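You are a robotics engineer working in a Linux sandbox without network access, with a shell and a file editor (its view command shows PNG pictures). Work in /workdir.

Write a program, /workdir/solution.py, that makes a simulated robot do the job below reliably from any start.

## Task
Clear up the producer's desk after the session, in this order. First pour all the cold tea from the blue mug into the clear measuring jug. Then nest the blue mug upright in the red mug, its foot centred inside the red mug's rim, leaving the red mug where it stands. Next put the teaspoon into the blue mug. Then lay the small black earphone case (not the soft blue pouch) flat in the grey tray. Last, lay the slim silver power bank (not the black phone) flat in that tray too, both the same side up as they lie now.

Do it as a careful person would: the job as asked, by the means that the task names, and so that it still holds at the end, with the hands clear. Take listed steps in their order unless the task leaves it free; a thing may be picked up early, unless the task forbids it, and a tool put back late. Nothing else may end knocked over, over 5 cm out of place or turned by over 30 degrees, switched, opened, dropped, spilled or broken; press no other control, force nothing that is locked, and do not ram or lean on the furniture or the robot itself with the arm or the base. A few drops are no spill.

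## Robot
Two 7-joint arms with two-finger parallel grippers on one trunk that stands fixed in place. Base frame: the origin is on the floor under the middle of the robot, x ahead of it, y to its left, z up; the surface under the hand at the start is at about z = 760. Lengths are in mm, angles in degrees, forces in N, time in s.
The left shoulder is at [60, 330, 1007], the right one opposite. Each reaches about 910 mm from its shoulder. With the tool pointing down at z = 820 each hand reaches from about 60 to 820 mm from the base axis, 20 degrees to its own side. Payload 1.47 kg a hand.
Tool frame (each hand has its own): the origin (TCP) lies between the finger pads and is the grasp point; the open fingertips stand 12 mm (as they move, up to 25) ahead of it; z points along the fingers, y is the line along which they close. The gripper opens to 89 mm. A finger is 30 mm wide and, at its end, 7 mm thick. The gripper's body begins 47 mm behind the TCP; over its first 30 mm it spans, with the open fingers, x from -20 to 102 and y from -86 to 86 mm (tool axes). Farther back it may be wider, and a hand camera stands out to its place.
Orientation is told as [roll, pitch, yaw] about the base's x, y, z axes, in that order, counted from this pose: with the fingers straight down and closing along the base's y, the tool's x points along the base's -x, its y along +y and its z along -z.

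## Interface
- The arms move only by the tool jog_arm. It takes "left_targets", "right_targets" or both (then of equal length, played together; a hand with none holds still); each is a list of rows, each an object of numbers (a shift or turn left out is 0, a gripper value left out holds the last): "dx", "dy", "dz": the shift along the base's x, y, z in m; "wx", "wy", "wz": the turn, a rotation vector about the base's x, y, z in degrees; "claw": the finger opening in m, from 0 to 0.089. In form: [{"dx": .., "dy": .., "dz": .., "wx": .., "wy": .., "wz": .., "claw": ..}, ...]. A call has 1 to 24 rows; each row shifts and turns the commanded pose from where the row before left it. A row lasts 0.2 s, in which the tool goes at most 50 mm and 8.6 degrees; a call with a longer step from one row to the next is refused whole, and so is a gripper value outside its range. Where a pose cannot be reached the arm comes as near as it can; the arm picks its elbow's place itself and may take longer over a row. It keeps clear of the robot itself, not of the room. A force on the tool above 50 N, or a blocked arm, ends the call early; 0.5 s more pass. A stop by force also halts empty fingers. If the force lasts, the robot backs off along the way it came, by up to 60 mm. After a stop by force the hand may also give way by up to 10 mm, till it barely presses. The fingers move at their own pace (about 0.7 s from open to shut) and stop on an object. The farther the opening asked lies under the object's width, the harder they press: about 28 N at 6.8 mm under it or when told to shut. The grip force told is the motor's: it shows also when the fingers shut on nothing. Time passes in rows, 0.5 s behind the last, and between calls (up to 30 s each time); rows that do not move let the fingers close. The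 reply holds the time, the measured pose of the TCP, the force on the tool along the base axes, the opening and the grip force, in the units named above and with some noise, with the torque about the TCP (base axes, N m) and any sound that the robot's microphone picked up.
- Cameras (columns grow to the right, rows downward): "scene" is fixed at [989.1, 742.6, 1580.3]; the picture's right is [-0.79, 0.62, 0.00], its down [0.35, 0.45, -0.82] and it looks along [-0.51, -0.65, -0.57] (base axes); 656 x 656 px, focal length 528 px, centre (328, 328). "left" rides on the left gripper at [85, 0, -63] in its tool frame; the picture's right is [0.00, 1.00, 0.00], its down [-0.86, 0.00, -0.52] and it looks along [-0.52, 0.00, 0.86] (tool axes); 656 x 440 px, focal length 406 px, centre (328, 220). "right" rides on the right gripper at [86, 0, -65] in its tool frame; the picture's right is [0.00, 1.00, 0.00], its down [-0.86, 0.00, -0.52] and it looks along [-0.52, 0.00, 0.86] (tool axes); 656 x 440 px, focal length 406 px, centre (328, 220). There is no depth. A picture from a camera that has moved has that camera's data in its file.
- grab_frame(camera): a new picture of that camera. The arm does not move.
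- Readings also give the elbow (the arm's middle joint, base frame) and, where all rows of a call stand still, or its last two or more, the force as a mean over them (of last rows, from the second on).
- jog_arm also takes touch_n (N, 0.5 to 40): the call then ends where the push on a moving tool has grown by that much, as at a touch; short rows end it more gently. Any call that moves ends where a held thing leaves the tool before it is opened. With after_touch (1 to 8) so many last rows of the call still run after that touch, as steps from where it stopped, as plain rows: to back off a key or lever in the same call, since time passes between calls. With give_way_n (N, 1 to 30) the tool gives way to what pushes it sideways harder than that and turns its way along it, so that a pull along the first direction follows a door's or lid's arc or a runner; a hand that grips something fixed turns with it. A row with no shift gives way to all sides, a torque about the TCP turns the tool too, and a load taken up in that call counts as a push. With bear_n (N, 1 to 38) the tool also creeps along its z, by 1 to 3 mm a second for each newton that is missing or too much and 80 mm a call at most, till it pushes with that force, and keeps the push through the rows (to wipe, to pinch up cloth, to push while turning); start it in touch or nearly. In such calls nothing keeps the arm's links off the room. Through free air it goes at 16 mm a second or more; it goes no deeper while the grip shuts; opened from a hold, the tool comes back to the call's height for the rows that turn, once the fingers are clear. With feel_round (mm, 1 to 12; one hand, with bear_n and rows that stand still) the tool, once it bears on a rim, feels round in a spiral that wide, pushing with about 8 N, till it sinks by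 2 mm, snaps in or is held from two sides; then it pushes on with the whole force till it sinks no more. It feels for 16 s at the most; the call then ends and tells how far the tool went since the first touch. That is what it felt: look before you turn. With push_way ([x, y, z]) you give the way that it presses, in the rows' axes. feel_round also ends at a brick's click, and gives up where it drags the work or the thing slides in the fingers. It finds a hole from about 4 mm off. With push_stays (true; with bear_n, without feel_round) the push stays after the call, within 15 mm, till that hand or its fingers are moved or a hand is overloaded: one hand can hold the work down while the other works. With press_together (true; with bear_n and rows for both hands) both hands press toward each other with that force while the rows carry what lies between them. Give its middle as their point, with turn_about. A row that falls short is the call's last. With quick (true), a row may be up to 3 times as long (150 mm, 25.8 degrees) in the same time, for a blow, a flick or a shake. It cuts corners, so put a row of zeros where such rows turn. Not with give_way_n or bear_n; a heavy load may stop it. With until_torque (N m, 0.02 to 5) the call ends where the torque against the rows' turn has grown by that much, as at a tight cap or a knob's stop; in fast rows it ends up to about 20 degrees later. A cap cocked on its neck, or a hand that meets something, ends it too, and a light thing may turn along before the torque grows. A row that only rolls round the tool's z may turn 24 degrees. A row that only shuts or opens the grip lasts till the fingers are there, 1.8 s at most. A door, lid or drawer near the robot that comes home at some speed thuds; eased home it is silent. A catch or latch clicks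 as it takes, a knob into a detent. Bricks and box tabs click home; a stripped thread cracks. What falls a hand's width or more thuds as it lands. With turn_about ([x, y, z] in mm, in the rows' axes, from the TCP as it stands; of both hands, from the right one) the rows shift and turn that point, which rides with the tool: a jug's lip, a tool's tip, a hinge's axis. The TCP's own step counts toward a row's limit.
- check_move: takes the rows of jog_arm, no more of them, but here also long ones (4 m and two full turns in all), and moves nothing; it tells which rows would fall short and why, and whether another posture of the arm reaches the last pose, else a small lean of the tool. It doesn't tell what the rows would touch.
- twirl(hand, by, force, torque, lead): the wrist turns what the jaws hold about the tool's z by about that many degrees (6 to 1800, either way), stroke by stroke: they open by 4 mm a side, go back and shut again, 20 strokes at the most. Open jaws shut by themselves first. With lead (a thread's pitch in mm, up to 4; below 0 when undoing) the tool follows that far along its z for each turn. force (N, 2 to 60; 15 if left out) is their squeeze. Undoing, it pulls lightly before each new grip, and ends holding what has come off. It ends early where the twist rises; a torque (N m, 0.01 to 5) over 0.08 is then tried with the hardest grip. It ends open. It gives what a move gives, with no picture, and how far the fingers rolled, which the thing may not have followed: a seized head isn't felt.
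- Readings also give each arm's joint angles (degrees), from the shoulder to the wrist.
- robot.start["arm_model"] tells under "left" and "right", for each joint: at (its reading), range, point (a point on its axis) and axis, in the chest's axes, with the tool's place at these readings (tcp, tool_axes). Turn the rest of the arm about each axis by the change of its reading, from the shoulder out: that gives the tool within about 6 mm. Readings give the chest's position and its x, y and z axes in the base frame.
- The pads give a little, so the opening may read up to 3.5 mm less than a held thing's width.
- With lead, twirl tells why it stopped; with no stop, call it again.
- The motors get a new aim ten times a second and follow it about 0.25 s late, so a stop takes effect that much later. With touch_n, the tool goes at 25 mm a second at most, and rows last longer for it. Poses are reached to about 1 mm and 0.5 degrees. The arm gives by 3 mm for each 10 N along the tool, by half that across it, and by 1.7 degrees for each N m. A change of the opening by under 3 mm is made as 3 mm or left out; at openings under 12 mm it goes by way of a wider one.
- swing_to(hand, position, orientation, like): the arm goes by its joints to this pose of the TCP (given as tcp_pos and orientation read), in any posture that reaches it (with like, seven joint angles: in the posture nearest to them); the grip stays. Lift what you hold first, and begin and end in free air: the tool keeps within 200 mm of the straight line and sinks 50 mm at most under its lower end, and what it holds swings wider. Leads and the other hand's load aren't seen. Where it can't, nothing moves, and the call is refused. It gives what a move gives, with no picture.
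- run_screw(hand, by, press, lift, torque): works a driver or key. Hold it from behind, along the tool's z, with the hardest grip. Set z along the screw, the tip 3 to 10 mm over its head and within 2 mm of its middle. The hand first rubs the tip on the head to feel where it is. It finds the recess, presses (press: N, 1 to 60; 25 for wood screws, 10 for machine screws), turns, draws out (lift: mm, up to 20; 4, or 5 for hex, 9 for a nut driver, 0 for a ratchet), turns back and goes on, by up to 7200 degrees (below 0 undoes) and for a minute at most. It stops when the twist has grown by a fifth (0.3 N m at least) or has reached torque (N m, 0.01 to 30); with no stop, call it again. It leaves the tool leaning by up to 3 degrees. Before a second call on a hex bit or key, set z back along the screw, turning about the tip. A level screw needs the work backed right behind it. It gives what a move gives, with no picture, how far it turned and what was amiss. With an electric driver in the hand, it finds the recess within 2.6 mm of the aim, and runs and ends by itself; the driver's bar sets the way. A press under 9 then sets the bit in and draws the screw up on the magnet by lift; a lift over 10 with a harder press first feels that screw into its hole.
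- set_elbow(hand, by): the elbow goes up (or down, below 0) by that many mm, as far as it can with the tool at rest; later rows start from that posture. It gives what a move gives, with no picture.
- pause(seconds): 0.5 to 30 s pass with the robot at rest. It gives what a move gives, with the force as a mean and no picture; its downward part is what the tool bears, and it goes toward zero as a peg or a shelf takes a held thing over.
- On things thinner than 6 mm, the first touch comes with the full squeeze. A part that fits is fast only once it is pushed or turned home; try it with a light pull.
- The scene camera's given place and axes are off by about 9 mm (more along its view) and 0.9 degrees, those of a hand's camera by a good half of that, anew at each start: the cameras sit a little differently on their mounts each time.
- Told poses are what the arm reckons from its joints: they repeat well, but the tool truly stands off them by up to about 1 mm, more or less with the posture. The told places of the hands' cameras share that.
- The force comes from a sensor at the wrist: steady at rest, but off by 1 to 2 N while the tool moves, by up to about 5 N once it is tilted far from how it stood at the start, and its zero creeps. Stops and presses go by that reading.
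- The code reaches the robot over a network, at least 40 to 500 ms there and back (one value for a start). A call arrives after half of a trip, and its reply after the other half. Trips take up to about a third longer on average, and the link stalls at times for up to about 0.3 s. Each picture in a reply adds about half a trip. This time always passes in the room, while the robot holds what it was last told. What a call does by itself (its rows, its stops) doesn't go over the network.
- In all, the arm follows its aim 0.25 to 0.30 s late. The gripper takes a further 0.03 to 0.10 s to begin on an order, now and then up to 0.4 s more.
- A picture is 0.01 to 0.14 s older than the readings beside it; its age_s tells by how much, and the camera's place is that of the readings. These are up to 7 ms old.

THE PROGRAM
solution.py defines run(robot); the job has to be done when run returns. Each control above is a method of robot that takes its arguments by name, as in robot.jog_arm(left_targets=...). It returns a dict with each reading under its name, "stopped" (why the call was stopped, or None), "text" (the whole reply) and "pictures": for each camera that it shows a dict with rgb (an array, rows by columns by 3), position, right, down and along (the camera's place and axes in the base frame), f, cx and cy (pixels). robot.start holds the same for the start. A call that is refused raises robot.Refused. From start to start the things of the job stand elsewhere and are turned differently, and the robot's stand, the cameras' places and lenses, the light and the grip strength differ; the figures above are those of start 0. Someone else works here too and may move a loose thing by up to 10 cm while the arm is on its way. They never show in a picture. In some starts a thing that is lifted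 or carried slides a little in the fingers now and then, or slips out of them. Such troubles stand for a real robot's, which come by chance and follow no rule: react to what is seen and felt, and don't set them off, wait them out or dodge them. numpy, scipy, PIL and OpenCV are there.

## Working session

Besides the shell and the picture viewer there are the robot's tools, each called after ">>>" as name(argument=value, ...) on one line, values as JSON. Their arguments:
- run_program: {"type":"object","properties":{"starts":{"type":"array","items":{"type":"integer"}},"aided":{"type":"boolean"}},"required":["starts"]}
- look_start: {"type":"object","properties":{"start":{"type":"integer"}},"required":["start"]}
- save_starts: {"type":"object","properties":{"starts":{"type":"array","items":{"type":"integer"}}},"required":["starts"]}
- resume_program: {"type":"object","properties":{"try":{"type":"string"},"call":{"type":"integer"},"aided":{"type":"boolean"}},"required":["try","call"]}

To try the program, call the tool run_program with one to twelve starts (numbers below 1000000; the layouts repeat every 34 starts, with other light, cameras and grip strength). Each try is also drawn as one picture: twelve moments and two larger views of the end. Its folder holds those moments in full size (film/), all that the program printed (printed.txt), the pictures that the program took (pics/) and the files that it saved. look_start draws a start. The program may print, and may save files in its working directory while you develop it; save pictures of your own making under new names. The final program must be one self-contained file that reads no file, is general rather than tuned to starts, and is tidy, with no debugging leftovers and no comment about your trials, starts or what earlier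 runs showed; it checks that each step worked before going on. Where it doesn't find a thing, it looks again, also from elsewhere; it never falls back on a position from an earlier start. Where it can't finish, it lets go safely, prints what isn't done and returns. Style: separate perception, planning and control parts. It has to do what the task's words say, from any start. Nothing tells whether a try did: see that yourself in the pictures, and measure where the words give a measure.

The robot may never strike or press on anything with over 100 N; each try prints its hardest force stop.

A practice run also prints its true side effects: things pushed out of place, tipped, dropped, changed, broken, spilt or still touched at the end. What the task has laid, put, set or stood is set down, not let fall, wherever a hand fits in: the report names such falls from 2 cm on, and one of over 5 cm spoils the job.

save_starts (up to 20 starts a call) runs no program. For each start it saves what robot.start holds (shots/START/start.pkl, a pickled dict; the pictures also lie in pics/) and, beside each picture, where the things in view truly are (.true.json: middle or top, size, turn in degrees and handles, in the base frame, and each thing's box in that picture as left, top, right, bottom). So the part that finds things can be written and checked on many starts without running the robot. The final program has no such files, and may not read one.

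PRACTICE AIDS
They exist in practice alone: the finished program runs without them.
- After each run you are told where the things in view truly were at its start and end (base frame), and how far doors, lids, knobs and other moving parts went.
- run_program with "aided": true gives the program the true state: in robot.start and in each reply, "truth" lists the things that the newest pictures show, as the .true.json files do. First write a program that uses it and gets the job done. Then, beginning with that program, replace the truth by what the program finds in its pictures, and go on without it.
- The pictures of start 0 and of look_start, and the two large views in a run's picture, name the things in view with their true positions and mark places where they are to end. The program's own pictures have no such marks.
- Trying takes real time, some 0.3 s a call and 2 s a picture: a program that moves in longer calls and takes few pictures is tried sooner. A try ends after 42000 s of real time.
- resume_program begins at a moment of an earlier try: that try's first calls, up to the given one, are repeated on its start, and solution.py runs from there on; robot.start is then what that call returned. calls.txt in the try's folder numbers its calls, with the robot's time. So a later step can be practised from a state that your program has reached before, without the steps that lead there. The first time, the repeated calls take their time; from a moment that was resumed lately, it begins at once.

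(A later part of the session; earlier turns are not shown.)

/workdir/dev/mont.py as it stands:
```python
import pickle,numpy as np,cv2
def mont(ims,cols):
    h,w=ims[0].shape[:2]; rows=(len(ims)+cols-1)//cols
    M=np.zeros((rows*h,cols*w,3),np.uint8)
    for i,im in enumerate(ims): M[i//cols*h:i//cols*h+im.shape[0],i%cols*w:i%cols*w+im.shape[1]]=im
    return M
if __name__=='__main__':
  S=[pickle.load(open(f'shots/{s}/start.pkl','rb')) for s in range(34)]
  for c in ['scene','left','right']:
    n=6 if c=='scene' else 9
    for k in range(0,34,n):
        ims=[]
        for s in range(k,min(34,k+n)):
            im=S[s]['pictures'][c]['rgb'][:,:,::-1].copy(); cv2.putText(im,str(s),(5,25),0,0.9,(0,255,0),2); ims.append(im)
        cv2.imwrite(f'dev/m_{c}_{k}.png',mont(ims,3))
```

>>> run_program(starts=[16,18,21,23,24,25], aided=true)

```text
start 16: the program ran to its end; ended at 461 s after 289 calls; force stops 0; side effects: none; picture: runs/015_start16/film.png
truly, at the start (base frame, mm): mug middle [451.0, -338.0, 807.0], turned -95.0 degrees; measuring jug middle [612.0, -369.0, 832.0], turned -22.0 degrees; mug middle [701.0, 13.0, 807.0], turned 65.0 degrees; teaspoon middle [317.0, -211.0, 767.0], turned -59.0 degrees; earphone case middle [297.0, 407.0, 809.0], turned 180.0 degrees; drive tray top [430.0, 30.0, 763.0], turned -90.0 degrees; slim power bank middle [565.0, 70.0, 766.0], turned 83.0 degrees
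truly, at the end (base frame, mm): mug middle [680.0, -16.0, 898.0], turned -139.0 degrees; measuring jug middle [612.0, -369.0, 832.0], turned -22.0 degrees; mug middle [702.0, 12.0, 807.0], turned 65.0 degrees; teaspoon middle [708.0, -16.0, 921.0], turned 141.0 degrees; earphone case middle [432.0, -31.0, 779.0], turned 180.0 degrees; drive tray top [430.0, 30.0, 763.0], turned -90.0 degrees; slim power bank middle [431.0, 75.0, 770.0], turned 0.0 degrees; soft pouch middle [437.0, 526.0, 809.0]; padded laptop sleeve middle [415.0, 497.0, 777.0], turned -89.0 degrees; microphone preamp gain knob middle [801.0, -521.0, 875.0], turned to -0.0 degrees (shut 0.0, open 270.0); mobile phone middle [425.0, 219.0, 764.0], turned -93.0 degrees
truly, parts that move: microphone preamp gain knob turns from 0 (shut) to 270 (open) degrees: -0 at the start, -0 to -0 on the way, -0 at the end; left light bar power key slides from 0 (shut) to 3 (open) mm: -0 at the start, -0 to -0 on the way, -0 at the end; microphone preamp low cut selector turns from 0 (shut) to 120 (open) degrees: -0 at the start, -0 to -0 on the way, -0 at the end; microphone preamp pad switch turns from -7 (shut) to 7 (open) degrees: -7 at the start, -7 to -7 on the way, -7 at the end; headphone amplifier singer level knob turns from 0 (shut) to 270 (open) degrees: -0 at the start, -0 to -0 on the way, -0 at the end; headphone amplifier drums level knob turns from 0 (shut) to 270 (open) degrees: -0 at the start, -0 to -0 on the way, -0 at the end; headphone amplifier guest level knob turns from 0 (shut) to 270 (open) degrees: -0 at the start, -0 to -0 on the way, -0 at the end; right light bar power key slides from 0 (shut) to 3 (open) mm: -0 at the start, -0 to -0 on the way, -0 at the end
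  no mount 28 4
  lean nested 4.5 true 5 105
Setback: the blue mug does not stand upright in the red one
  lean nested 2.0 true 3 150
  stop 172 stopped in row 7 (right hand): the held thing left the tool; the commanded pose is now the measured one
Setback: the teaspoon left the fingers
The desk is cleared.
  steps [48, 150, 213, 242, 279, 289] tilts [3, 0, 0, 0] short None cpu 49

start 18: the program ran to its end; ended at 409 s after 224 calls; force stops 0; side effects: none; picture: runs/015_start18/film.png
truly, at the start (base frame, mm): mug middle [460.0, -340.0, 807.0], turned -96.0 degrees; measuring jug middle [773.0, -395.0, 832.0], turned -145.0 degrees; mug middle [789.0, 70.0, 807.0], turned -96.0 degrees; teaspoon middle [448.0, -170.0, 767.0], turned -19.0 degrees; earphone case middle [567.0, 462.0, 809.0], turned 112.0 degrees; drive tray top [530.0, 80.0, 763.0], turned -90.0 degrees; slim power bank middle [776.0, -126.0, 766.0], turned 160.0 degrees
truly, at the end (base frame, mm): mug middle [809.0, 82.0, 898.0], turned -20.0 degrees; measuring jug middle [773.0, -395.0, 832.0], turned -145.0 degrees; mug middle [789.0, 70.0, 807.0], turned -96.0 degrees; teaspoon middle [812.0, 77.0, 921.0], turned 151.0 degrees; earphone case middle [531.0, 19.0, 779.0], turned 0.0 degrees; drive tray top [530.0, 80.0, 763.0], turned -90.0 degrees; slim power bank middle [530.0, 125.0, 770.0], turned 180.0 degrees; soft pouch middle [537.0, 576.0, 809.0]; mobile phone middle [525.0, 269.0, 764.0], turned -93.0 degrees
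truly, parts that move: microphone preamp gain knob turns from 0 (shut) to 270 (open) degrees: -0 at the start, -0 to -0 on the way, -0 at the end; microphone preamp low cut selector turns from 0 (shut) to 120 (open) degrees: -0 at the start, -0 to -0 on the way, -0 at the end; microphone preamp pad switch turns from -7 (shut) to 7 (open) degrees: -7 at the start, -7 to -7 on the way, -7 at the end; headphone amplifier singer level knob turns from 0 (shut) to 270 (open) degrees: -0 at the start, -0 to -0 on the way, -0 at the end; headphone amplifier drums level knob turns from 0 (shut) to 270 (open) degrees: -0 at the start, -0 to -0 on the way, -0 at the end; headphone amplifier guest level knob turns from 0 (shut) to 270 (open) degrees: -0 at the start, -0 to -0 on the way, -0 at the end; upper screen power key slides from 0 (shut) to 3 (open) mm: -0 at the start, -0 to -0 on the way, -0 at the end; right light bar power key slides from 0 (shut) to 3 (open) mm: -0 at the start, -0 to -0 on the way, -0 at the end
  lean nested 2.5 true 2 109
The desk is cleared.
  steps [48, 109, 150, 182, 215, 224] tilts [2, 0, 0, 0] short None cpu 39

start 21: the program ran to its end; ended at 469 s after 256 calls; force stops 0; side effects: none; picture: runs/015_start21/film.png
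truly, at the start (base frame, mm): mug middle [385.0, -412.0, 807.0], turned -136.0 degrees; measuring jug middle [653.0, -546.0, 832.0], turned 70.0 degrees; mug middle [663.0, -354.0, 807.0], turned -52.0 degrees; teaspoon middle [446.0, -301.0, 767.0], turned 168.0 degrees; earphone case middle [312.0, 354.0, 809.0], turned 163.0 degrees; drive tray top [430.0, -70.0, 763.0], turned -90.0 degrees; slim power bank middle [625.0, -93.0, 766.0], turned 131.0 degrees
truly, at the end (base frame, mm): mug middle [634.0, -335.0, 899.0], turned 165.0 degrees; measuring jug middle [653.0, -546.0, 832.0], turned 70.0 degrees; mug middle [663.0, -354.0, 807.0], turned -52.0 degrees; teaspoon middle [658.0, -325.0, 920.0], turned -112.0 degrees; earphone case middle [429.0, -10.0, 779.0], turned 180.0 degrees; drive tray top [430.0, -70.0, 763.0], turned -90.0 degrees; slim power bank middle [431.0, -115.0, 770.0], turned -180.0 degrees; soft pouch middle [437.0, 426.0, 809.0]; padded laptop sleeve middle [415.0, 397.0, 777.0], turned -89.0 degrees; right light bar middle [862.0, -592.0, 1091.0], turned -90.0 degrees; small potted succulent middle [713.0, 594.0, 974.0], turned -90.0 degrees; small wireless keyboard middle [776.0, 442.0, 951.0], turned -75.0 degrees
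truly, parts that move: left light bar power key slides from 0 (shut) to 3 (open) mm: -0 at the start, -0 to -0 on the way, -0 at the end; right light bar power key slides from 0 (shut) to 3 (open) mm: -0 at the start, -0 to -0 on the way, -0 at the end; microphone preamp low cut selector turns from 0 (shut) to 120 (open) degrees: -0 at the start, -0 to -0 on the way, -0 at the end; headphone amplifier singer level knob turns from 0 (shut) to 270 (open) degrees: -0 at the start, -0 to -0 on the way, -0 at the end; wide screen power key slides from 0 (shut) to 3 (open) mm: -0 at the start, -0 to -0 on the way, -0 at the end; microphone preamp gain knob turns from 0 (shut) to 270 (open) degrees: -0 at the start, -0 to -0 on the way, -0 at the end; headphone amplifier guest level knob turns from 0 (shut) to 270 (open) degrees: -0 at the start, -0 to -0 on the way, -0 at the end; headphone amplifier drums level knob turns from 0 (shut) to 270 (open) degrees: -0 at the start, -0 to -0 on the way, -0 at the end
  miss blue mug 134 approach
  miss blue mug 138 approach
  miss blue mug 143 approach
  miss blue mug 147 approach
  miss tray 193 approach
  miss tray 197 approach
The desk is cleared.
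  steps [49, 108, 170, 214, 248, 256] tilts [1, 0, 0, 0] short 4 cpu 42

start 23: the program ran to its end; ended at 395 s after 226 calls; force stops 0; side effects: none; picture: runs/015_start23/film.png
truly, at the start (base frame, mm): mug middle [457.0, -327.0, 807.0], turned 86.0 degrees; measuring jug middle [616.0, -307.0, 832.0], turned 21.0 degrees; mug middle [599.0, -140.0, 807.0], turned -146.0 degrees; teaspoon middle [357.0, -346.0, 767.0], turned -73.0 degrees; earphone case middle [506.0, 353.0, 809.0], turned 62.0 degrees; drive tray top [430.0, -20.0, 763.0], turned -90.0 degrees; slim power bank middle [562.0, -4.0, 766.0], turned -140.0 degrees; drive tray middle [430.0, -20.0, 772.0], turned -90.0 degrees; mobile phone middle [425.0, 169.0, 764.0], turned -93.0 degrees
truly, at the end (base frame, mm): mug middle [625.0, -116.0, 899.0], turned 51.0 degrees; measuring jug middle [616.0, -307.0, 832.0], turned 21.0 degrees; mug middle [599.0, -140.0, 807.0], turned -146.0 degrees; teaspoon middle [630.0, -121.0, 920.0], turned -151.0 degrees; earphone case middle [431.0, -82.0, 779.0], turned -1.0 degrees; drive tray top [430.0, -20.0, 763.0], turned -90.0 degrees; slim power bank middle [432.0, 25.0, 770.0], turned -180.0 degrees; soft pouch middle [437.0, 476.0, 809.0]; padded laptop sleeve middle [415.0, 447.0, 777.0], turned -89.0 degrees
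truly, parts that move: headphone amplifier singer level knob turns from 0 (shut) to 270 (open) degrees: -0 at the start, -0 to -0 on the way, -0 at the end; headphone amplifier drums level knob turns from 0 (shut) to 270 (open) degrees: -0 at the start, -0 to -0 on the way, -0 at the end; right light bar power key slides from 0 (shut) to 3 (open) mm: -0 at the start, -0 to -0 on the way, -0 at the end; microphone preamp gain knob turns from 0 (shut) to 270 (open) degrees: -0 at the start, -0 to -0 on the way, -0 at the end; microphone preamp low cut selector turns from 0 (shut) to 120 (open) degrees: -0 at the start, -0 to -0 on the way, -0 at the end; microphone preamp pad switch turns from -7 (shut) to 7 (open) degrees: -7 at the start, -7 to -7 on the way, -7 at the end; power panel mains switch turns from -7 (shut) to 7 (open) degrees: 7 at the start, 7 to 7 on the way, 7 at the end
The desk is cleared.
  steps [48, 108, 146, 181, 217, 226] tilts [0, 0, 0, 0] short None cpu 45

start 24: the program ran to its end; ended at 447 s after 224 calls; force stops 0; side effects: none; picture: runs/015_start24/film.png
truly, at the start (base frame, mm): mug middle [455.0, -275.0, 807.0], turned -72.0 degrees; measuring jug middle [747.0, -387.0, 832.0], turned -98.0 degrees; mug middle [750.0, -106.0, 807.0], turned 97.0 degrees; teaspoon middle [402.0, -161.0, 767.0], turned 4.0 degrees; earphone case middle [350.0, 445.0, 809.0], turned -149.0 degrees; drive tray top [480.0, 30.0, 763.0], turned -90.0 degrees; slim power bank middle [642.0, -21.0, 766.0], turned 88.0 degrees
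truly, at the end (base frame, mm): mug middle [739.0, -138.0, 898.0], turned -134.0 degrees; measuring jug middle [747.0, -387.0, 832.0], turned -98.0 degrees; mug middle [750.0, -106.0, 807.0], turned 97.0 degrees; teaspoon middle [770.0, -134.0, 923.0], turned 154.0 degrees; earphone case middle [481.0, -31.0, 779.0], turned 180.0 degrees; drive tray top [480.0, 30.0, 763.0], turned -90.0 degrees; slim power bank middle [482.0, 76.0, 770.0], turned 180.0 degrees; soft pouch middle [487.0, 526.0, 809.0]; right light bar middle [912.0, -492.0, 1091.0], turned -90.0 degrees; padded laptop sleeve middle [465.0, 497.0, 777.0], turned -89.0 degrees; right light bar power key middle [894.0, -492.0, 960.0], slid to -0.0 (shut 0.0, open 3.0)
truly, parts that move: right light bar power key slides from 0 (shut) to 3 (open) mm: -0 at the start, -0 to -0 on the way, -0 at the end; headphone amplifier singer level knob turns from 0 (shut) to 270 (open) degrees: -0 at the start, -0 to -0 on the way, -0 at the end; headphone amplifier drums level knob turns from 0 (shut) to 270 (open) degrees: -0 at the start, -0 to -0 on the way, -0 at the end; microphone preamp gain knob turns from 0 (shut) to 270 (open) degrees: -0 at the start, -0 to -0 on the way, -0 at the end; microphone preamp low cut selector turns from 0 (shut) to 120 (open) degrees: -0 at the start, -0 to -0 on the way, -0 at the end; microphone preamp pad switch turns from -7 (shut) to 7 (open) degrees: -7 at the start, -7 to -7 on the way, -7 at the end; wide screen power key slides from 0 (shut) to 3 (open) mm: -0 at the start, -0 to -0 on the way, -0 at the end; headphone amplifier guest level knob turns from 0 (shut) to 270 (open) degrees: -0 at the start, -0 to -0 on the way, -0 at the end
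  lean nested 1.8 true 2 108
  miss tray 165 approach
The desk is cleared.
  steps [48, 108, 145, 179, 217, 224] tilts [3, 0, 0, 0] short None cpu 40

start 25: the program ran to its end; ended at 404 s after 241 calls; force stops 0; side effects: none; picture: runs/015_start25/film.png
truly, at the start (base frame, mm): mug middle [589.0, -342.0, 807.0], turned -116.0 degrees; measuring jug middle [744.0, -265.0, 832.0], turned 77.0 degrees; mug middle [786.0, -76.0, 807.0], turned -2.0 degrees; teaspoon middle [460.0, -70.0, 767.0], turned 96.0 degrees; earphone case middle [471.0, 434.0, 809.0], turned -173.0 degrees; drive tray top [580.0, 30.0, 763.0], turned -90.0 degrees; slim power bank middle [761.0, 28.0, 766.0], turned -118.0 degrees
truly, at the end (base frame, mm): mug middle [755.0, -88.0, 898.0], turned -135.0 degrees; measuring jug middle [744.0, -265.0, 832.0], turned 77.0 degrees; mug middle [786.0, -76.0, 807.0], turned -2.0 degrees; teaspoon middle [780.0, -70.0, 920.0], turned -153.0 degrees; earphone case middle [579.0, 82.0, 779.0], turned 0.0 degrees; drive tray top [580.0, 30.0, 763.0], turned -90.0 degrees; slim power bank middle [580.0, -26.0, 770.0], turned -180.0 degrees; soft pouch middle [587.0, 526.0, 809.0]
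truly, parts that move: headphone amplifier singer level knob turns from 0 (shut) to 270 (open) degrees: -0 at the start, -0 to -0 on the way, -0 at the end; headphone amplifier drums level knob turns from 0 (shut) to 270 (open) degrees: -0 at the start, -0 to -0 on the way, -0 at the end; headphone amplifier guest level knob turns from 0 (shut) to 270 (open) degrees: -0 at the start, -0 to -0 on the way, -0 at the end
Setback: the fingers met something above the blue mug
  lean nested 2.6 true 3 123
The desk is cleared.
  steps [49, 123, 157, 192, 231, 241] tilts [3, 0, 0, 0] short None cpu 42
```

```bash
cd /workdir && cat dev/lg.py dev/track.py && ls runs/015_start16 runs/015_start16/pics | head -30
```

```text
import pickle,glob,cv2,sys,numpy as np
sys.path.insert(0,'/workdir/dev')
from mont import mont
def load(run): return pickle.load(open(f'/workdir/runs/{run}/log.pkl','rb'))
def rgb(run,e): return np.ascontiguousarray(cv2.imread(e['file'])[:,:,::-1])
def frames(run):
    E=[e for e in load(run) if e['name']=='grab_frame']
    F=sorted((f for f in glob.glob(f'/workdir/runs/{run}/pics/*.png') if not f.split('/')[-1].startswith('000_')),key=lambda f:int(f.split('/')[-1].split('_')[0]))
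    assert len(E)==len(F),(len(E),len(F))
    for e,f in zip(E,F): e['file']=f; e['run']=run; assert e['side'] in f.split('/')[-1]
    return E
def sheet(items,cols=5,scale=.5,gamma=.75,out='/workdir/dev/v.png'):
    ims=[]
    for run,e in items:
        im=(255*(rgb(run,e)[:,:,::-1]/255.)**gamma).astype(np.uint8); im=cv2.resize(im,None,fx=scale,fy=scale,interpolation=cv2.INTER_AREA)
        cv2.putText(im,f"{run[4:]} {e['n']} {'/'.join(e['stack'][-2:])}",(3,14),0,0.45,(0,255,0),1); ims.append(im)
    cv2.imwrite(out,mont(ims,cols))
def calls(run,a=0,b=9999):
    for e in load(run):
        if a<=e['n']<=b and e['name'] not in('grab_frame','check_move'):
            r=e['r']; k=e['kw']; h='left' if 'left_targets' in k or k.get('hand')=='left' else 'right'
            print(e['n'],e['name'][:3],h[0],len(k.get(h+'_targets',[])),r['time_s'],r[h+'_tcp_pos'],'J',np.round(r[h+'_joint angles']).astype(int).tolist(),'el',round(r[h+'_elbow'][2]),'F',r.get(h+'_mean force',r[h+'_contact_force']),'g',r[h+'_finger_gap'],'T' if r['stopped'] else '')
if __name__=='__main__':
    run=sys.argv[2]
    if sys.argv[1]=='c': calls(run,*map(int,sys.argv[3:]))
    else:
        a,b=map(int,sys.argv[3:5]) if len(sys.argv)>3 else (0,9999)
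        sheet([(run,e) for e in frames(run) if a<=e['n']<=b])
import sys; sys.path.insert(0,'dev')
from lg import *
from scipy.spatial.transform import Rotation as Rot
np.set_printoptions(precision=1,suppress=True,linewidth=170)
def track(run,name,a,b,side='right'):
    for e in load(run):
        if not(a<=e['n']<=b) or e['name'] in('grab_frame','check_move'): continue
        r=e['r']; T=[t for t in r.get('truth') or [] if t['name']==name and 'centre' in t]
        R=Rot.from_euler('xyz',r[side+'_orientation'],degrees=True).as_matrix()@np.diag([-1,1,-1]); p=np.array(r[side+'_tcp_pos'])
        if T:
            t=T[0]; print(e['n'],e['name'][:3],len(e['kw'].get(side+'_targets',[])),r['time_s'],p,'rel',R.T@(t['centre']-p),'tilt',t['tilt'],'yaw',t['yaw'],t['foot_top_z'],'gap',r[side+'_finger_gap'],r[side+'_finger_force'],'Tq',R.T@r[side+'_torque']*1000,'T' if r['stopped'] else '')
if __name__=='__main__': track(sys.argv[1],sys.argv[2],int(sys.argv[3]),int(sys.argv[4]),*sys.argv[5:])
runs/015_start16:
calls.txt
film
film.png
log.pkl
pics
printed.txt
solution.py

runs/015_start16/pics:
000_left.json
000_left.png
000_right.json
000_right.png
000_scene.json
000_scene.png
005_left.json
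005_left.png
008_left.json
008_left.png
012_left.json
012_left.png
016_left.json
016_left.png
020_left.json
020_left.png
024_right.json
024_right.png
027_right.json
027_right.png
```

View /workdir/runs/015_start24/film.png

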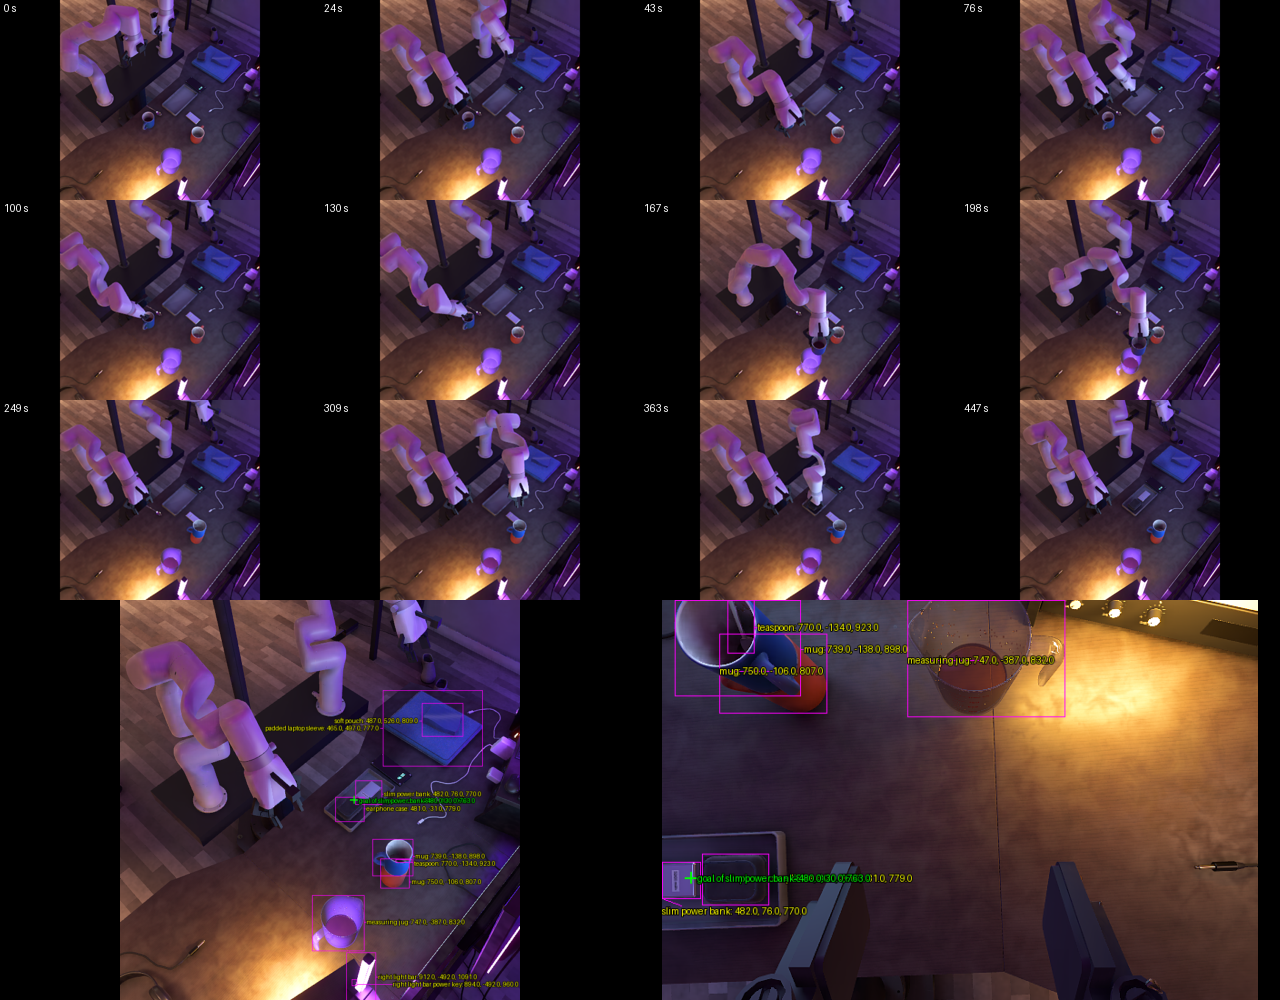

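```bash
cd /workdir && for s in 16 18 24 25 23; do echo == $s; python dev/track.py 015_start$s mug $((s==25?100:84)) $((s==25?124:110)) | cut -c1-200; done
```

```text
== 16
85 jog 14 172.4 [ 572.3  -63.  1000.7] rel [-15.9   5.    9.1] tilt 0 yaw -136.0 [936.0, 1031.0] gap 78.4 27.7 Tq [-165.6  -21.    15.1] 
86 pau 0 173.5 [ 572.5  -63.  1000.8] rel [-16.1   4.9   9.1] tilt 0 yaw -136.0 [936.0, 1031.0] gap 78.4 28.0 Tq [-192.9  -34.9    7.5] 
89 jog 4 175.3 [572.3 -63.5 937.9] rel [-15.9   4.5   9.4] tilt 0 yaw -136.0 [873.0, 968.0] gap 78.4 28.1 Tq [-165.2  -43.3   15.2] 
90 jog 7 177.4 [684.9  -6.1 950.5] rel [-16.2   5.1   9.8] tilt 1 yaw -137.0 [885.0, 982.0] gap 78.4 27.5 Tq [-192.4   -7.3   17.7] 
91 jog 2 178.4 [686.5  -7.9 937.2] rel [-16.5   5.    9.2] tilt 1 yaw -137.0 [872.0, 969.0] gap 78.4 28.2 Tq [-179.   -24.8   15.3] 
92 pau 0 179.5 [686.5  -7.7 937.6] rel [-16.8   5.2   9.4] tilt 1 yaw -137.0 [872.0, 969.0] gap 78.4 27.8 Tq [-171.9  -20.2   20.7] 
94 jog 3 180.9 [681.9  -0.1 922.9] rel [-15.8   4.8   9.4] tilt 1 yaw -136.0 [858.0, 954.0] gap 78.4 27.3 Tq [-159.6  -22.3    5.7] 
95 jog 20 183.2 [682.2  -0.4 919.9] rel [-15.9   4.5   9.3] tilt 1 yaw -136.0 [855.0, 951.0] gap 78.4 28.2 Tq [-163.9  -40.2   27. ] T
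96 jog 1 184.0 [681.6   0.3 923. ] rel [-16.5   4.9   9. ] tilt 1 yaw -136.0 [858.0, 954.0] gap 78.4 27.2 Tq [-168.8  -35.7   11. ] 
97 jog 2 185.0 [686.1  -6.8 923.4] rel [-15.8   5.1   8.7] tilt 1 yaw -137.0 [858.0, 955.0] gap 78.4 27.6 Tq [-186.   -30.1    9.4] 
98 jog 21 188.1 [686.   -7.2 916.1] rel [-16.    4.8   9.5] tilt 1 yaw -137.0 [851.0, 948.0] gap 78.4 28.0 Tq [-141.2  -65.2   17.6] T
99 pau 0 189.1 [686.2  -7.1 916.3] rel [-16.3   4.8   9.5] tilt 1 yaw -137.0 [851.0, 948.0] gap 78.4 27.7 Tq [-130.4  -69.5   25.7] 
101 jog 1 190.4 [686.3  -7.1 916.6] rel [-19.5   4.7   9.9] tilt 5 yaw -137.0 [845.0, 950.0] gap 88.7 0.0 Tq [-172.9  -25.4    7.2] 
102 jog 7 192.4 [685.9  -7.5 991.9] rel [-64.3   3.3  70.5] tilt 5 yaw -137.0 [845.0, 950.0] gap 88.7 0.1 Tq [-179.3   -3.2   15.4] 
103 jog 3 193.6 [ 660.   -20.8 1038.9] rel [-57.3   4.4 131.3] tilt 5 yaw -137.0 [845.0, 950.0] gap 88.7 0.0 Tq [-161.4   -1.5    6.4] 
104 pau 0 194.7 [ 660.   -20.7 1038. ] rel [-56.7   4.5 130.7] tilt 5 yaw -137.0 [845.0, 950.0] gap 88.7 0.2 Tq [-177.9  -19.6    8.2] 
106 jog 1 195.7 [ 660.   -20.7 1038.1] rel [-56.7   4.5 130.7] tilt 5 yaw -137.0 [845.0, 950.0] gap 88.7 0.1 Tq [-177.9  -19.6    8.2] 
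107 jog 7 197.7 [ 659.9  -20.6 1107.9] rel [-93.5   4.4 190.1] tilt 5 yaw -137.0 [845.0, 950.0] gap 88.7 0.1 Tq [-141.     7.6    7.2] 
108 jog 9 200.1 [ 530.3 -349.3 1179.7] rel [ -27.8 -336.4  315.4] tilt 5 yaw -137.0 [845.0, 950.0] gap 88.7 0.0 Tq [-113.5   -6.6   13.5] 
109 jog 13 204.1 [ 676.7 -252.4 1224.1] rel [-210.    -8.3  344.6] tilt 5 yaw -137.0 [845.0, 950.0] gap 88.7 0.0 Tq [-350.2  -42.4   -7.2] 
110 pau 0 205.2 [ 676.7 -252.3 1224.1] rel [-210.    -8.3  344.5] tilt 5 yaw -137.0 [845.0, 950.0] gap 88.7 0.1 Tq [-331.8  -42.4  -15. ] 
== 18
84 pau 0 186.0 [ 775.1 -445.5 1005.1] rel [ 4.1 13.9 29.5] tilt 3 yaw -12.0 [935.0, 1035.0] gap 77.3 24.7 Tq [ 51.7 228.8  17.1] 
87 jog 1 188.0 [ 775.  -445.3  999.8] rel [ 3.5 14.1 30.1] tilt 3 yaw -12.0 [929.0, 1030.0] gap 77.3 24.9 Tq [ 28.5 224.4  10.8] 
88 jog 17 192.3 [654.8   6.2 998.4] rel [ 3.7 13.4 29.5] tilt 0 yaw -20.0 [931.0, 1027.0] gap 77.3 24.7 Tq [ 27.4 278.9   6.6] 
89 pau 0 193.6 [654.9   5.9 998.4] rel [ 3.7 13.1 29.5] tilt 0 yaw -20.0 [931.0, 1027.0] gap 77.3 24.8 Tq [ 41.  266.5  19.3] 
92 jog 4 196.2 [655.    6.  938.1] rel [ 4.5 13.7 29.8] tilt 0 yaw -20.0 [871.0, 967.0] gap 77.3 24.8 Tq [ 43.5 194.5   9.3] 
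93 jog 7 198.4 [782.3  83.2 951.8] rel [ 3.7 13.6 30.1] tilt 0 yaw -20.0 [885.0, 980.0] gap 77.3 25.5 Tq [ 93.  281.2   0.9] 
94 jog 2 199.7 [782.2  82.2 939. ] rel [ 4.3 13.5 29.6] tilt 0 yaw -20.0 [872.0, 968.0] gap 77.3 25.3 Tq [ 95.4 214.2   4.7] 
95 pau 0 200.9 [781.9  82.6 939.1] rel [ 4.2 14.1 29.7] tilt 0 yaw -20.0 [872.0, 968.0] gap 77.3 24.7 Tq [ 72.8 190.8  -2.3] 
97 jog 3 202.9 [778.3  91.2 923.9] rel [ 4.2 13.5 29.5] tilt 0 yaw -20.0 [857.0, 953.0] gap 77.3 25.1 Tq [ 60.  254.2  26.2] 
98 jog 1 204.0 [778.9  89.7 924. ] rel [ 4.3 14.1 29.6] tilt 0 yaw -20.0 [857.0, 953.0] gap 77.3 25.0 Tq [ 67.9 231.7  20.1] 
99 jog 20 206.4 [778.1  89.9 922.2] rel [ 4.3 13.3 29.9] tilt 0 yaw -20.0 [855.0, 951.0] gap 77.3 24.6 Tq [ 57.1 257.8   9.8] T
100 jog 1 207.4 [778.2  90.1 924. ] rel [ 4.4 13.5 29.6] tilt 0 yaw -20.0 [857.0, 953.0] gap 77.3 25.0 Tq [ 75.8 204.3   0.1] 
101 jog 2 208.6 [782.1  83.7 924.6] rel [ 3.8 14.1 29.9] tilt 0 yaw -20.0 [857.0, 953.0] gap 77.3 25.1 Tq [104.7 232.8  12.3] 
102 jog 21 211.5 [782.3  82.9 919. ] rel [ 3.4 14.1 30.1] tilt 0 yaw -20.0 [852.0, 947.0] gap 77.3 25.0 Tq [ 41.4 234.2  -4.5] T
103 pau 0 212.8 [782.4  83.  919.1] rel [ 4.3 13.3 29.6] tilt 0 yaw -20.0 [852.0, 947.0] gap 77.3 24.8 Tq [ 38.6 220.6  -7. ] 
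105 jog 1 214.6 [782.7  84.  919.5] rel [ 1.1 14.3 30. ] tilt 2 yaw -20.0 [849.0, 948.0] gap 88.8 0.0 Tq [ 66.6 266.5  -8. ] 
106 jog 7 216.9 [782.8  83.1 995.6] rel [-49.7  13.7  86.6] tilt 2 yaw -20.0 [849.0, 948.0] gap 88.8 0.1 Tq [ 40.  261.6   8.4] 
107 jog 3 218.3 [ 749.9   64.3 1034.8] rel [-36.   13.  144.7] tilt 2 yaw -20.0 [849.0, 948.0] gap 88.8 0.0 Tq [  3.8 233.2   3.7] 
108 pau 0 219.6 [ 750.    64.2 1034.8] rel [-35.8  12.9 144.7] tilt 2 yaw -20.0 [849.0, 948.0] gap 88.8 0.1 Tq [ 46.6 239.4  -1.4] 
110 jog 11 223.3 [ 409.  -184.8 1052.9] rel [322.2 -91.3 377.2] tilt 2 yaw -20.0 [849.0, 948.0] gap 88.8 0.0 Tq [ 71.  144.   -3.6] 
== 24
86 jog 1 199.7 [ 745.1 -312.7 1001.2] rel [-14.8   8.8  11.4] tilt 2 yaw 164.0 [933.0, 1032.0] gap 77.7 28.1 Tq [-208.5   86.4    8.3] 
87 jog 12 203.1 [ 616.1 -167.2 1000.5] rel [-14.8   8.3  11.6] tilt 1 yaw -133.0 [933.0, 1031.0] gap 77.7 28.3 Tq [-41.2 -36.3  19.6] 
88 pau 0 204.5 [ 616.3 -167.  1000.6] rel [-15.1   8.4  11.6] tilt 1 yaw -133.0 [934.0, 1031.0] gap 77.7 27.6 Tq [ 29.7 -33.   11.5] 
91 jog 4 207.8 [ 615.7 -167.2  940.1] rel [-14.3   8.4  11.6] tilt 1 yaw -134.0 [873.0, 970.0] gap 77.7 27.3 Tq [ 11.7 -16.4   9.7] 
92 jog 7 210.2 [ 742.  -127.3  951.9] rel [-14.8   8.9  11. ] tilt 1 yaw -133.0 [886.0, 982.0] gap 77.7 28.0 Tq [-36.9 -27.5   9.3] 
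93 jog 2 211.6 [ 742.4 -129.3  941.1] rel [-14.6   9.   11.4] tilt 1 yaw -133.0 [874.0, 972.0] gap 77.7 27.4 Tq [ 3.3 -6.7 15.6] 
94 pau 0 213.0 [ 742.2 -129.   940.6] rel [-14.    8.4  11.3] tilt 1 yaw -133.0 [874.0, 972.0] gap 77.7 28.0 Tq [-25.1 -43.9  18.5] 
96 jog 3 215.4 [ 740.  -119.6  925.6] rel [-14.6   8.5  10.8] tilt 1 yaw -133.0 [859.0, 956.0] gap 77.7 27.7 Tq [-30.7  16.4  13.8] 
97 jog 1 216.6 [ 739.7 -120.9  925.6] rel [-14.3   8.5  10.9] tilt 1 yaw -133.0 [859.0, 956.0] gap 77.7 28.2 Tq [ -3.2 -50.6  11.4] 
98 jog 20 219.7 [ 739.7 -120.7  920.8] rel [-14.5   8.6  11.1] tilt 1 yaw -133.0 [854.0, 951.0] gap 77.7 28.3 Tq [-35.8 -24.5  22.8] T
99 jog 1 220.8 [ 739.9 -120.4  925.6] rel [-15.2   8.8  11.5] tilt 1 yaw -133.0 [859.0, 956.0] gap 77.7 27.6 Tq [-8.5  9.7  5.9] 
100 jog 2 222.2 [ 741.7 -128.3  925.9] rel [-14.6   9.   11.1] tilt 1 yaw -134.0 [859.0, 956.0] gap 77.7 28.2 Tq [-29.4  48.3  14.3] 
101 jog 21 226.2 [ 741.5 -127.7  917.1] rel [-14.5   8.6  11.5] tilt 1 yaw -133.0 [850.0, 947.0] gap 77.7 27.9 Tq [ -8.  -47.7  32.6] T
102 pau 0 227.6 [ 741.8 -127.7  917.4] rel [-14.9   8.5  11.5] tilt 1 yaw -133.0 [851.0, 948.0] gap 77.7 27.7 Tq [ -6.1 -28.6  21.1] 
104 jog 1 229.8 [ 741.8 -127.7  917.6] rel [-16.7   9.2  11.6] tilt 2 yaw -134.0 [848.0, 948.0] gap 88.8 0.1 Tq [-18.8 -43.9  10.9] 
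105 jog 7 232.2 [ 742.  -127.8  992.7] rel [-64.    9.7  69.9] tilt 2 yaw -134.0 [848.0, 948.0] gap 88.8 0.1 Tq [-36.    4.1   9.4] 
106 jog 3 233.9 [ 713.9 -136.3 1035.9] rel [-51.9   8.6 129.9] tilt 2 yaw -134.0 [848.0, 948.0] gap 88.8 0.0 Tq [-42.6   1.3   9.1] 
107 pau 0 235.3 [ 713.9 -136.2 1035.8] rel [-51.9   8.9 129.8] tilt 2 yaw -134.0 [848.0, 948.0] gap 88.8 0.1 Tq [-19.7 -34.3  11.4] 
109 jog 9 238.8 [ 365.4 -179.7 1052.5] rel [221.7 130.5 314.6] tilt 2 yaw -134.0 [848.0, 948.0] gap 88.8 0.0 Tq [-59.   22.4  11. ] 
110 pau 0 240.3 [ 365.6 -179.6 1053.5] rel [222.1 130.5 314.6] tilt 2 yaw -134.0 [848.0, 948.0] gap 88.8 0.0 Tq [ 28.2 -76.    5.4] 
== 25
100 pau 0 194.4 [ 712.5 -224.7 1003.4] rel [-16.6   0.3   7.5] tilt 0 yaw 158.0 [939.0, 1035.0] gap 76.8 19.8 Tq [66.4 17.9 16.4] 
103 jog 8 197.1 [ 618.7  -61.8 1000.6] rel [-16.6  -0.1   7.7] tilt 1 yaw 176.0 [936.0, 1032.0] gap 76.8 20.3 Tq [128.4   1.1   3.5] 
104 pau 0 198.2 [618.5 -61.4 999.7] rel [-16.5   0.3   7.9] tilt 0 yaw 176.0 [935.0, 1031.0] gap 76.8 20.0 Tq [71.5 -5.4  7.9] 
107 jog 4 200.1 [618.9 -61.5 937.8] rel [-16.9   0.2   7.8] tilt 1 yaw 176.0 [873.0, 969.0] gap 76.8 19.6 Tq [80.6 34.5  2.4] 
108 jog 10 202.7 [760.2 -83.2 949.9] rel [-17.4   1.4   7.3] tilt 1 yaw -135.0 [884.0, 982.0] gap 76.8 19.8 Tq [41.4 27.7 -4.4] 
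109 jog 2 203.8 [760.7 -82.6 937.5] rel [-16.6   1.2   7.6] tilt 0 yaw -134.0 [873.0, 969.0] gap 76.8 19.7 Tq [29.1  7.  -1.7] 
110 pau 0 204.9 [760.7 -82.8 937.7] rel [-16.6   1.1   7.8] tilt 0 yaw -134.0 [873.0, 969.0] gap 76.8 19.7 Tq [29.1 -7.1 -1.7] 
112 jog 3 206.5 [755.1 -76.9 922.9] rel [-17.5   1.3   7.4] tilt 1 yaw -134.0 [858.0, 954.0] gap 76.8 20.2 Tq [57.2  7.2  8.8] 
113 jog 20 208.9 [755.5 -76.2 919.7] rel [-16.8   1.5   7.7] tilt 1 yaw -134.0 [855.0, 951.0] gap 76.8 19.8 Tq [57.2  7.2  8.7] T
114 jog 1 209.7 [755.4 -75.8 923. ] rel [-17.2   1.8   7.8] tilt 1 yaw -135.0 [858.0, 954.0] gap 76.8 19.8 Tq [69.  14.4  5.7] 
115 jog 2 210.7 [761.1 -82.4 923.6] rel [-17.    1.    7.4] tilt 1 yaw -135.0 [859.0, 955.0] gap 76.8 20.2 Tq [10.8 14.1  9.2] 
116 jog 21 214.0 [760.6 -82.2 916. ] rel [-17.2   1.5   7.7] tilt 1 yaw -134.0 [851.0, 948.0] gap 76.8 19.9 Tq [79.7 42.5 15.6] T
117 pau 0 215.1 [760.7 -82.2 916.3] rel [-17.4   1.4   7.9] tilt 1 yaw -134.0 [851.0, 948.0] gap 76.8 20.5 Tq [66.8 14.1 30.7] 
119 jog 1 216.5 [760.9 -82.3 916.2] rel [-18.   -0.3   8.5] tilt 3 yaw -135.0 [847.0, 949.0] gap 88.7 0.1 Tq [51.6 56.7  5.1] 
120 jog 7 218.5 [760.7 -82.9 992.5] rel [-67.1  -1.2  67. ] tilt 3 yaw -135.0 [847.0, 949.0] gap 88.7 0.1 Tq [22.6 21.3  6.3] 
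121 jog 5 220.1 [ 730.5  -89.4 1037.2] rel [-52.2   7.2 131.2] tilt 3 yaw -135.0 [847.0, 949.0] gap 88.7 0.0 Tq [72.1 23.1  8.6] 
122 pau 0 221.2 [ 730.5  -89.3 1037.2] rel [-52.2   7.3 131.2] tilt 3 yaw -135.0 [847.0, 949.0] gap 88.7 0.0 Tq [58.8 19.9 12.3] 
124 jog 8 223.8 [ 425.5  -90.9 1053.5] rel [156.4 176.1 278. ] tilt 3 yaw -135.0 [847.0, 949.0] gap 88.7 0.0 Tq [27.  52.4  5. ] 
== 23
86 jog 1 184.4 [ 592.6 -252.7 1000.3] rel [ 8.5 -8.4 28.4] tilt 0 yaw -8.0 [936.0, 1031.0] gap 77.9 28.8 Tq [  39.3 -119.2  -18.9] 
87 jog 12 187.5 [ 474.4 -179.4  999.6] rel [ 7.  -8.7 29. ] tilt 0 yaw 51.0 [934.0, 1030.0] gap 77.9 27.8 Tq [  7.2 -63.3  -6.3] 
88 pau 0 188.7 [ 474.9 -179.4  999.8] rel [ 8.  -8.3 28.7] tilt 0 yaw 52.0 [935.0, 1031.0] gap 77.9 28.2 Tq [ 51.2 -62.5  -8.7] 
91 jog 4 191.1 [ 475.2 -179.6  938.2] rel [ 7.6 -8.6 28.9] tilt 0 yaw 52.0 [873.0, 969.0] gap 77.9 28.1 Tq [ 35.5 -88.1  -8.5] 
92 jog 7 193.5 [ 605.4 -132.   950.9] rel [ 7.8 -8.3 28.9] tilt 1 yaw 51.0 [885.0, 982.0] gap 77.9 27.8 Tq [  0.7 -98.2 -12.7] 
93 jog 2 194.7 [ 603.8 -131.2  938.5] rel [ 7.2 -8.4 29.2] tilt 1 yaw 52.0 [873.0, 970.0] gap 77.9 27.6 Tq [ 24.2 -69.2  -5.9] 
94 pau 0 195.8 [ 603.8 -131.1  938.7] rel [ 7.  -8.3 29.4] tilt 1 yaw 52.0 [873.0, 970.0] gap 77.9 28.4 Tq [ 10.5 -72.6  -4.4] 
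96 jog 3 197.8 [ 603.6 -124.7  924.7] rel [ 6.4 -8.1 28.8] tilt 1 yaw 52.0 [859.0, 956.0] gap 77.9 27.9 Tq [ 25.4 -15.3  -4.6] 
97 jog 1 198.7 [ 602.1 -124.7  924.9] rel [ 7.1 -8.  28.5] tilt 1 yaw 52.0 [859.0, 957.0] gap 77.9 27.9 Tq [ 18.9 -50.4 -10.1] 
98 jog 21 201.2 [ 601.9 -124.2  920.7] rel [ 6.8 -8.3 29.4] tilt 1 yaw 52.0 [855.0, 952.0] gap 77.9 28.2 Tq [  79.7 -130.7   29.5] T
99 jog 1 202.2 [ 601.9 -124.4  924.3] rel [ 7.1 -8.6 29.1] tilt 1 yaw 51.0 [858.0, 956.0] gap 77.9 27.8 Tq [ 83.2 -42.7  -7.2] 
100 jog 2 203.3 [ 604.8 -131.9  924.9] rel [ 7.3 -8.  28.8] tilt 1 yaw 51.0 [859.0, 956.0] gap 77.9 27.7 Tq [ 30.3 -69.4 -12.9] 
101 jog 21 206.9 [ 605.  -132.1  916.5] rel [ 7.  -8.3 29.1] tilt 1 yaw 51.0 [851.0, 947.0] gap 77.9 27.9 Tq [ 37.1 -34.2  -7.7] T
102 pau 0 208.1 [ 605.3 -132.2  916.7] rel [ 6.6 -8.6 29.1] tilt 1 yaw 51.0 [851.0, 948.0] gap 77.9 27.4 Tq [ 80.6 -33.3  -9.7] 
104 jog 1 209.9 [ 605.3 -132.1  916.9] rel [ 6.4 -8.5 29.2] tilt 0 yaw 51.0 [851.0, 947.0] gap 88.9 0.0 Tq [16.2 -6.   0.8] 
105 jog 7 212.0 [ 605.6 -131.5  992.1] rel [-43.   -8.   85.8] tilt 0 yaw 51.0 [851.0, 947.0] gap 88.9 0.1 Tq [ -6.4 -35.   -5.6] 
106 jog 3 213.4 [ 577.1 -142.3 1037.2] rel [-25.7  -7.8 146.2] tilt 0 yaw 51.0 [851.0, 947.0] gap 88.9 0.1 Tq [ 52.1 -58.9  -3.2] 
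107 pau 0 214.6 [ 577.4 -142.3 1036.9] rel [-25.5  -7.7 145.8] tilt 0 yaw 51.0 [851.0, 947.0] gap 88.9 0.1 Tq [29.4 -2.6 -5.6] 
109 jog 9 217.7 [ 317.7 -341.5 1053.2] rel [ 172.  -238.7  287.2] tilt 0 yaw 51.0 [851.0, 947.0] gap 88.9 0.0 Tq [73.2 27.2 -2. ] 
110 pau 0 218.9 [ 317.7 -341.6 1053.3] rel [ 173.  -240.8  285. ] tilt 0 yaw 51.0 [851.0, 947.0] gap 88.9 0.1 Tq [72.8 17.2 -2.5] 
```

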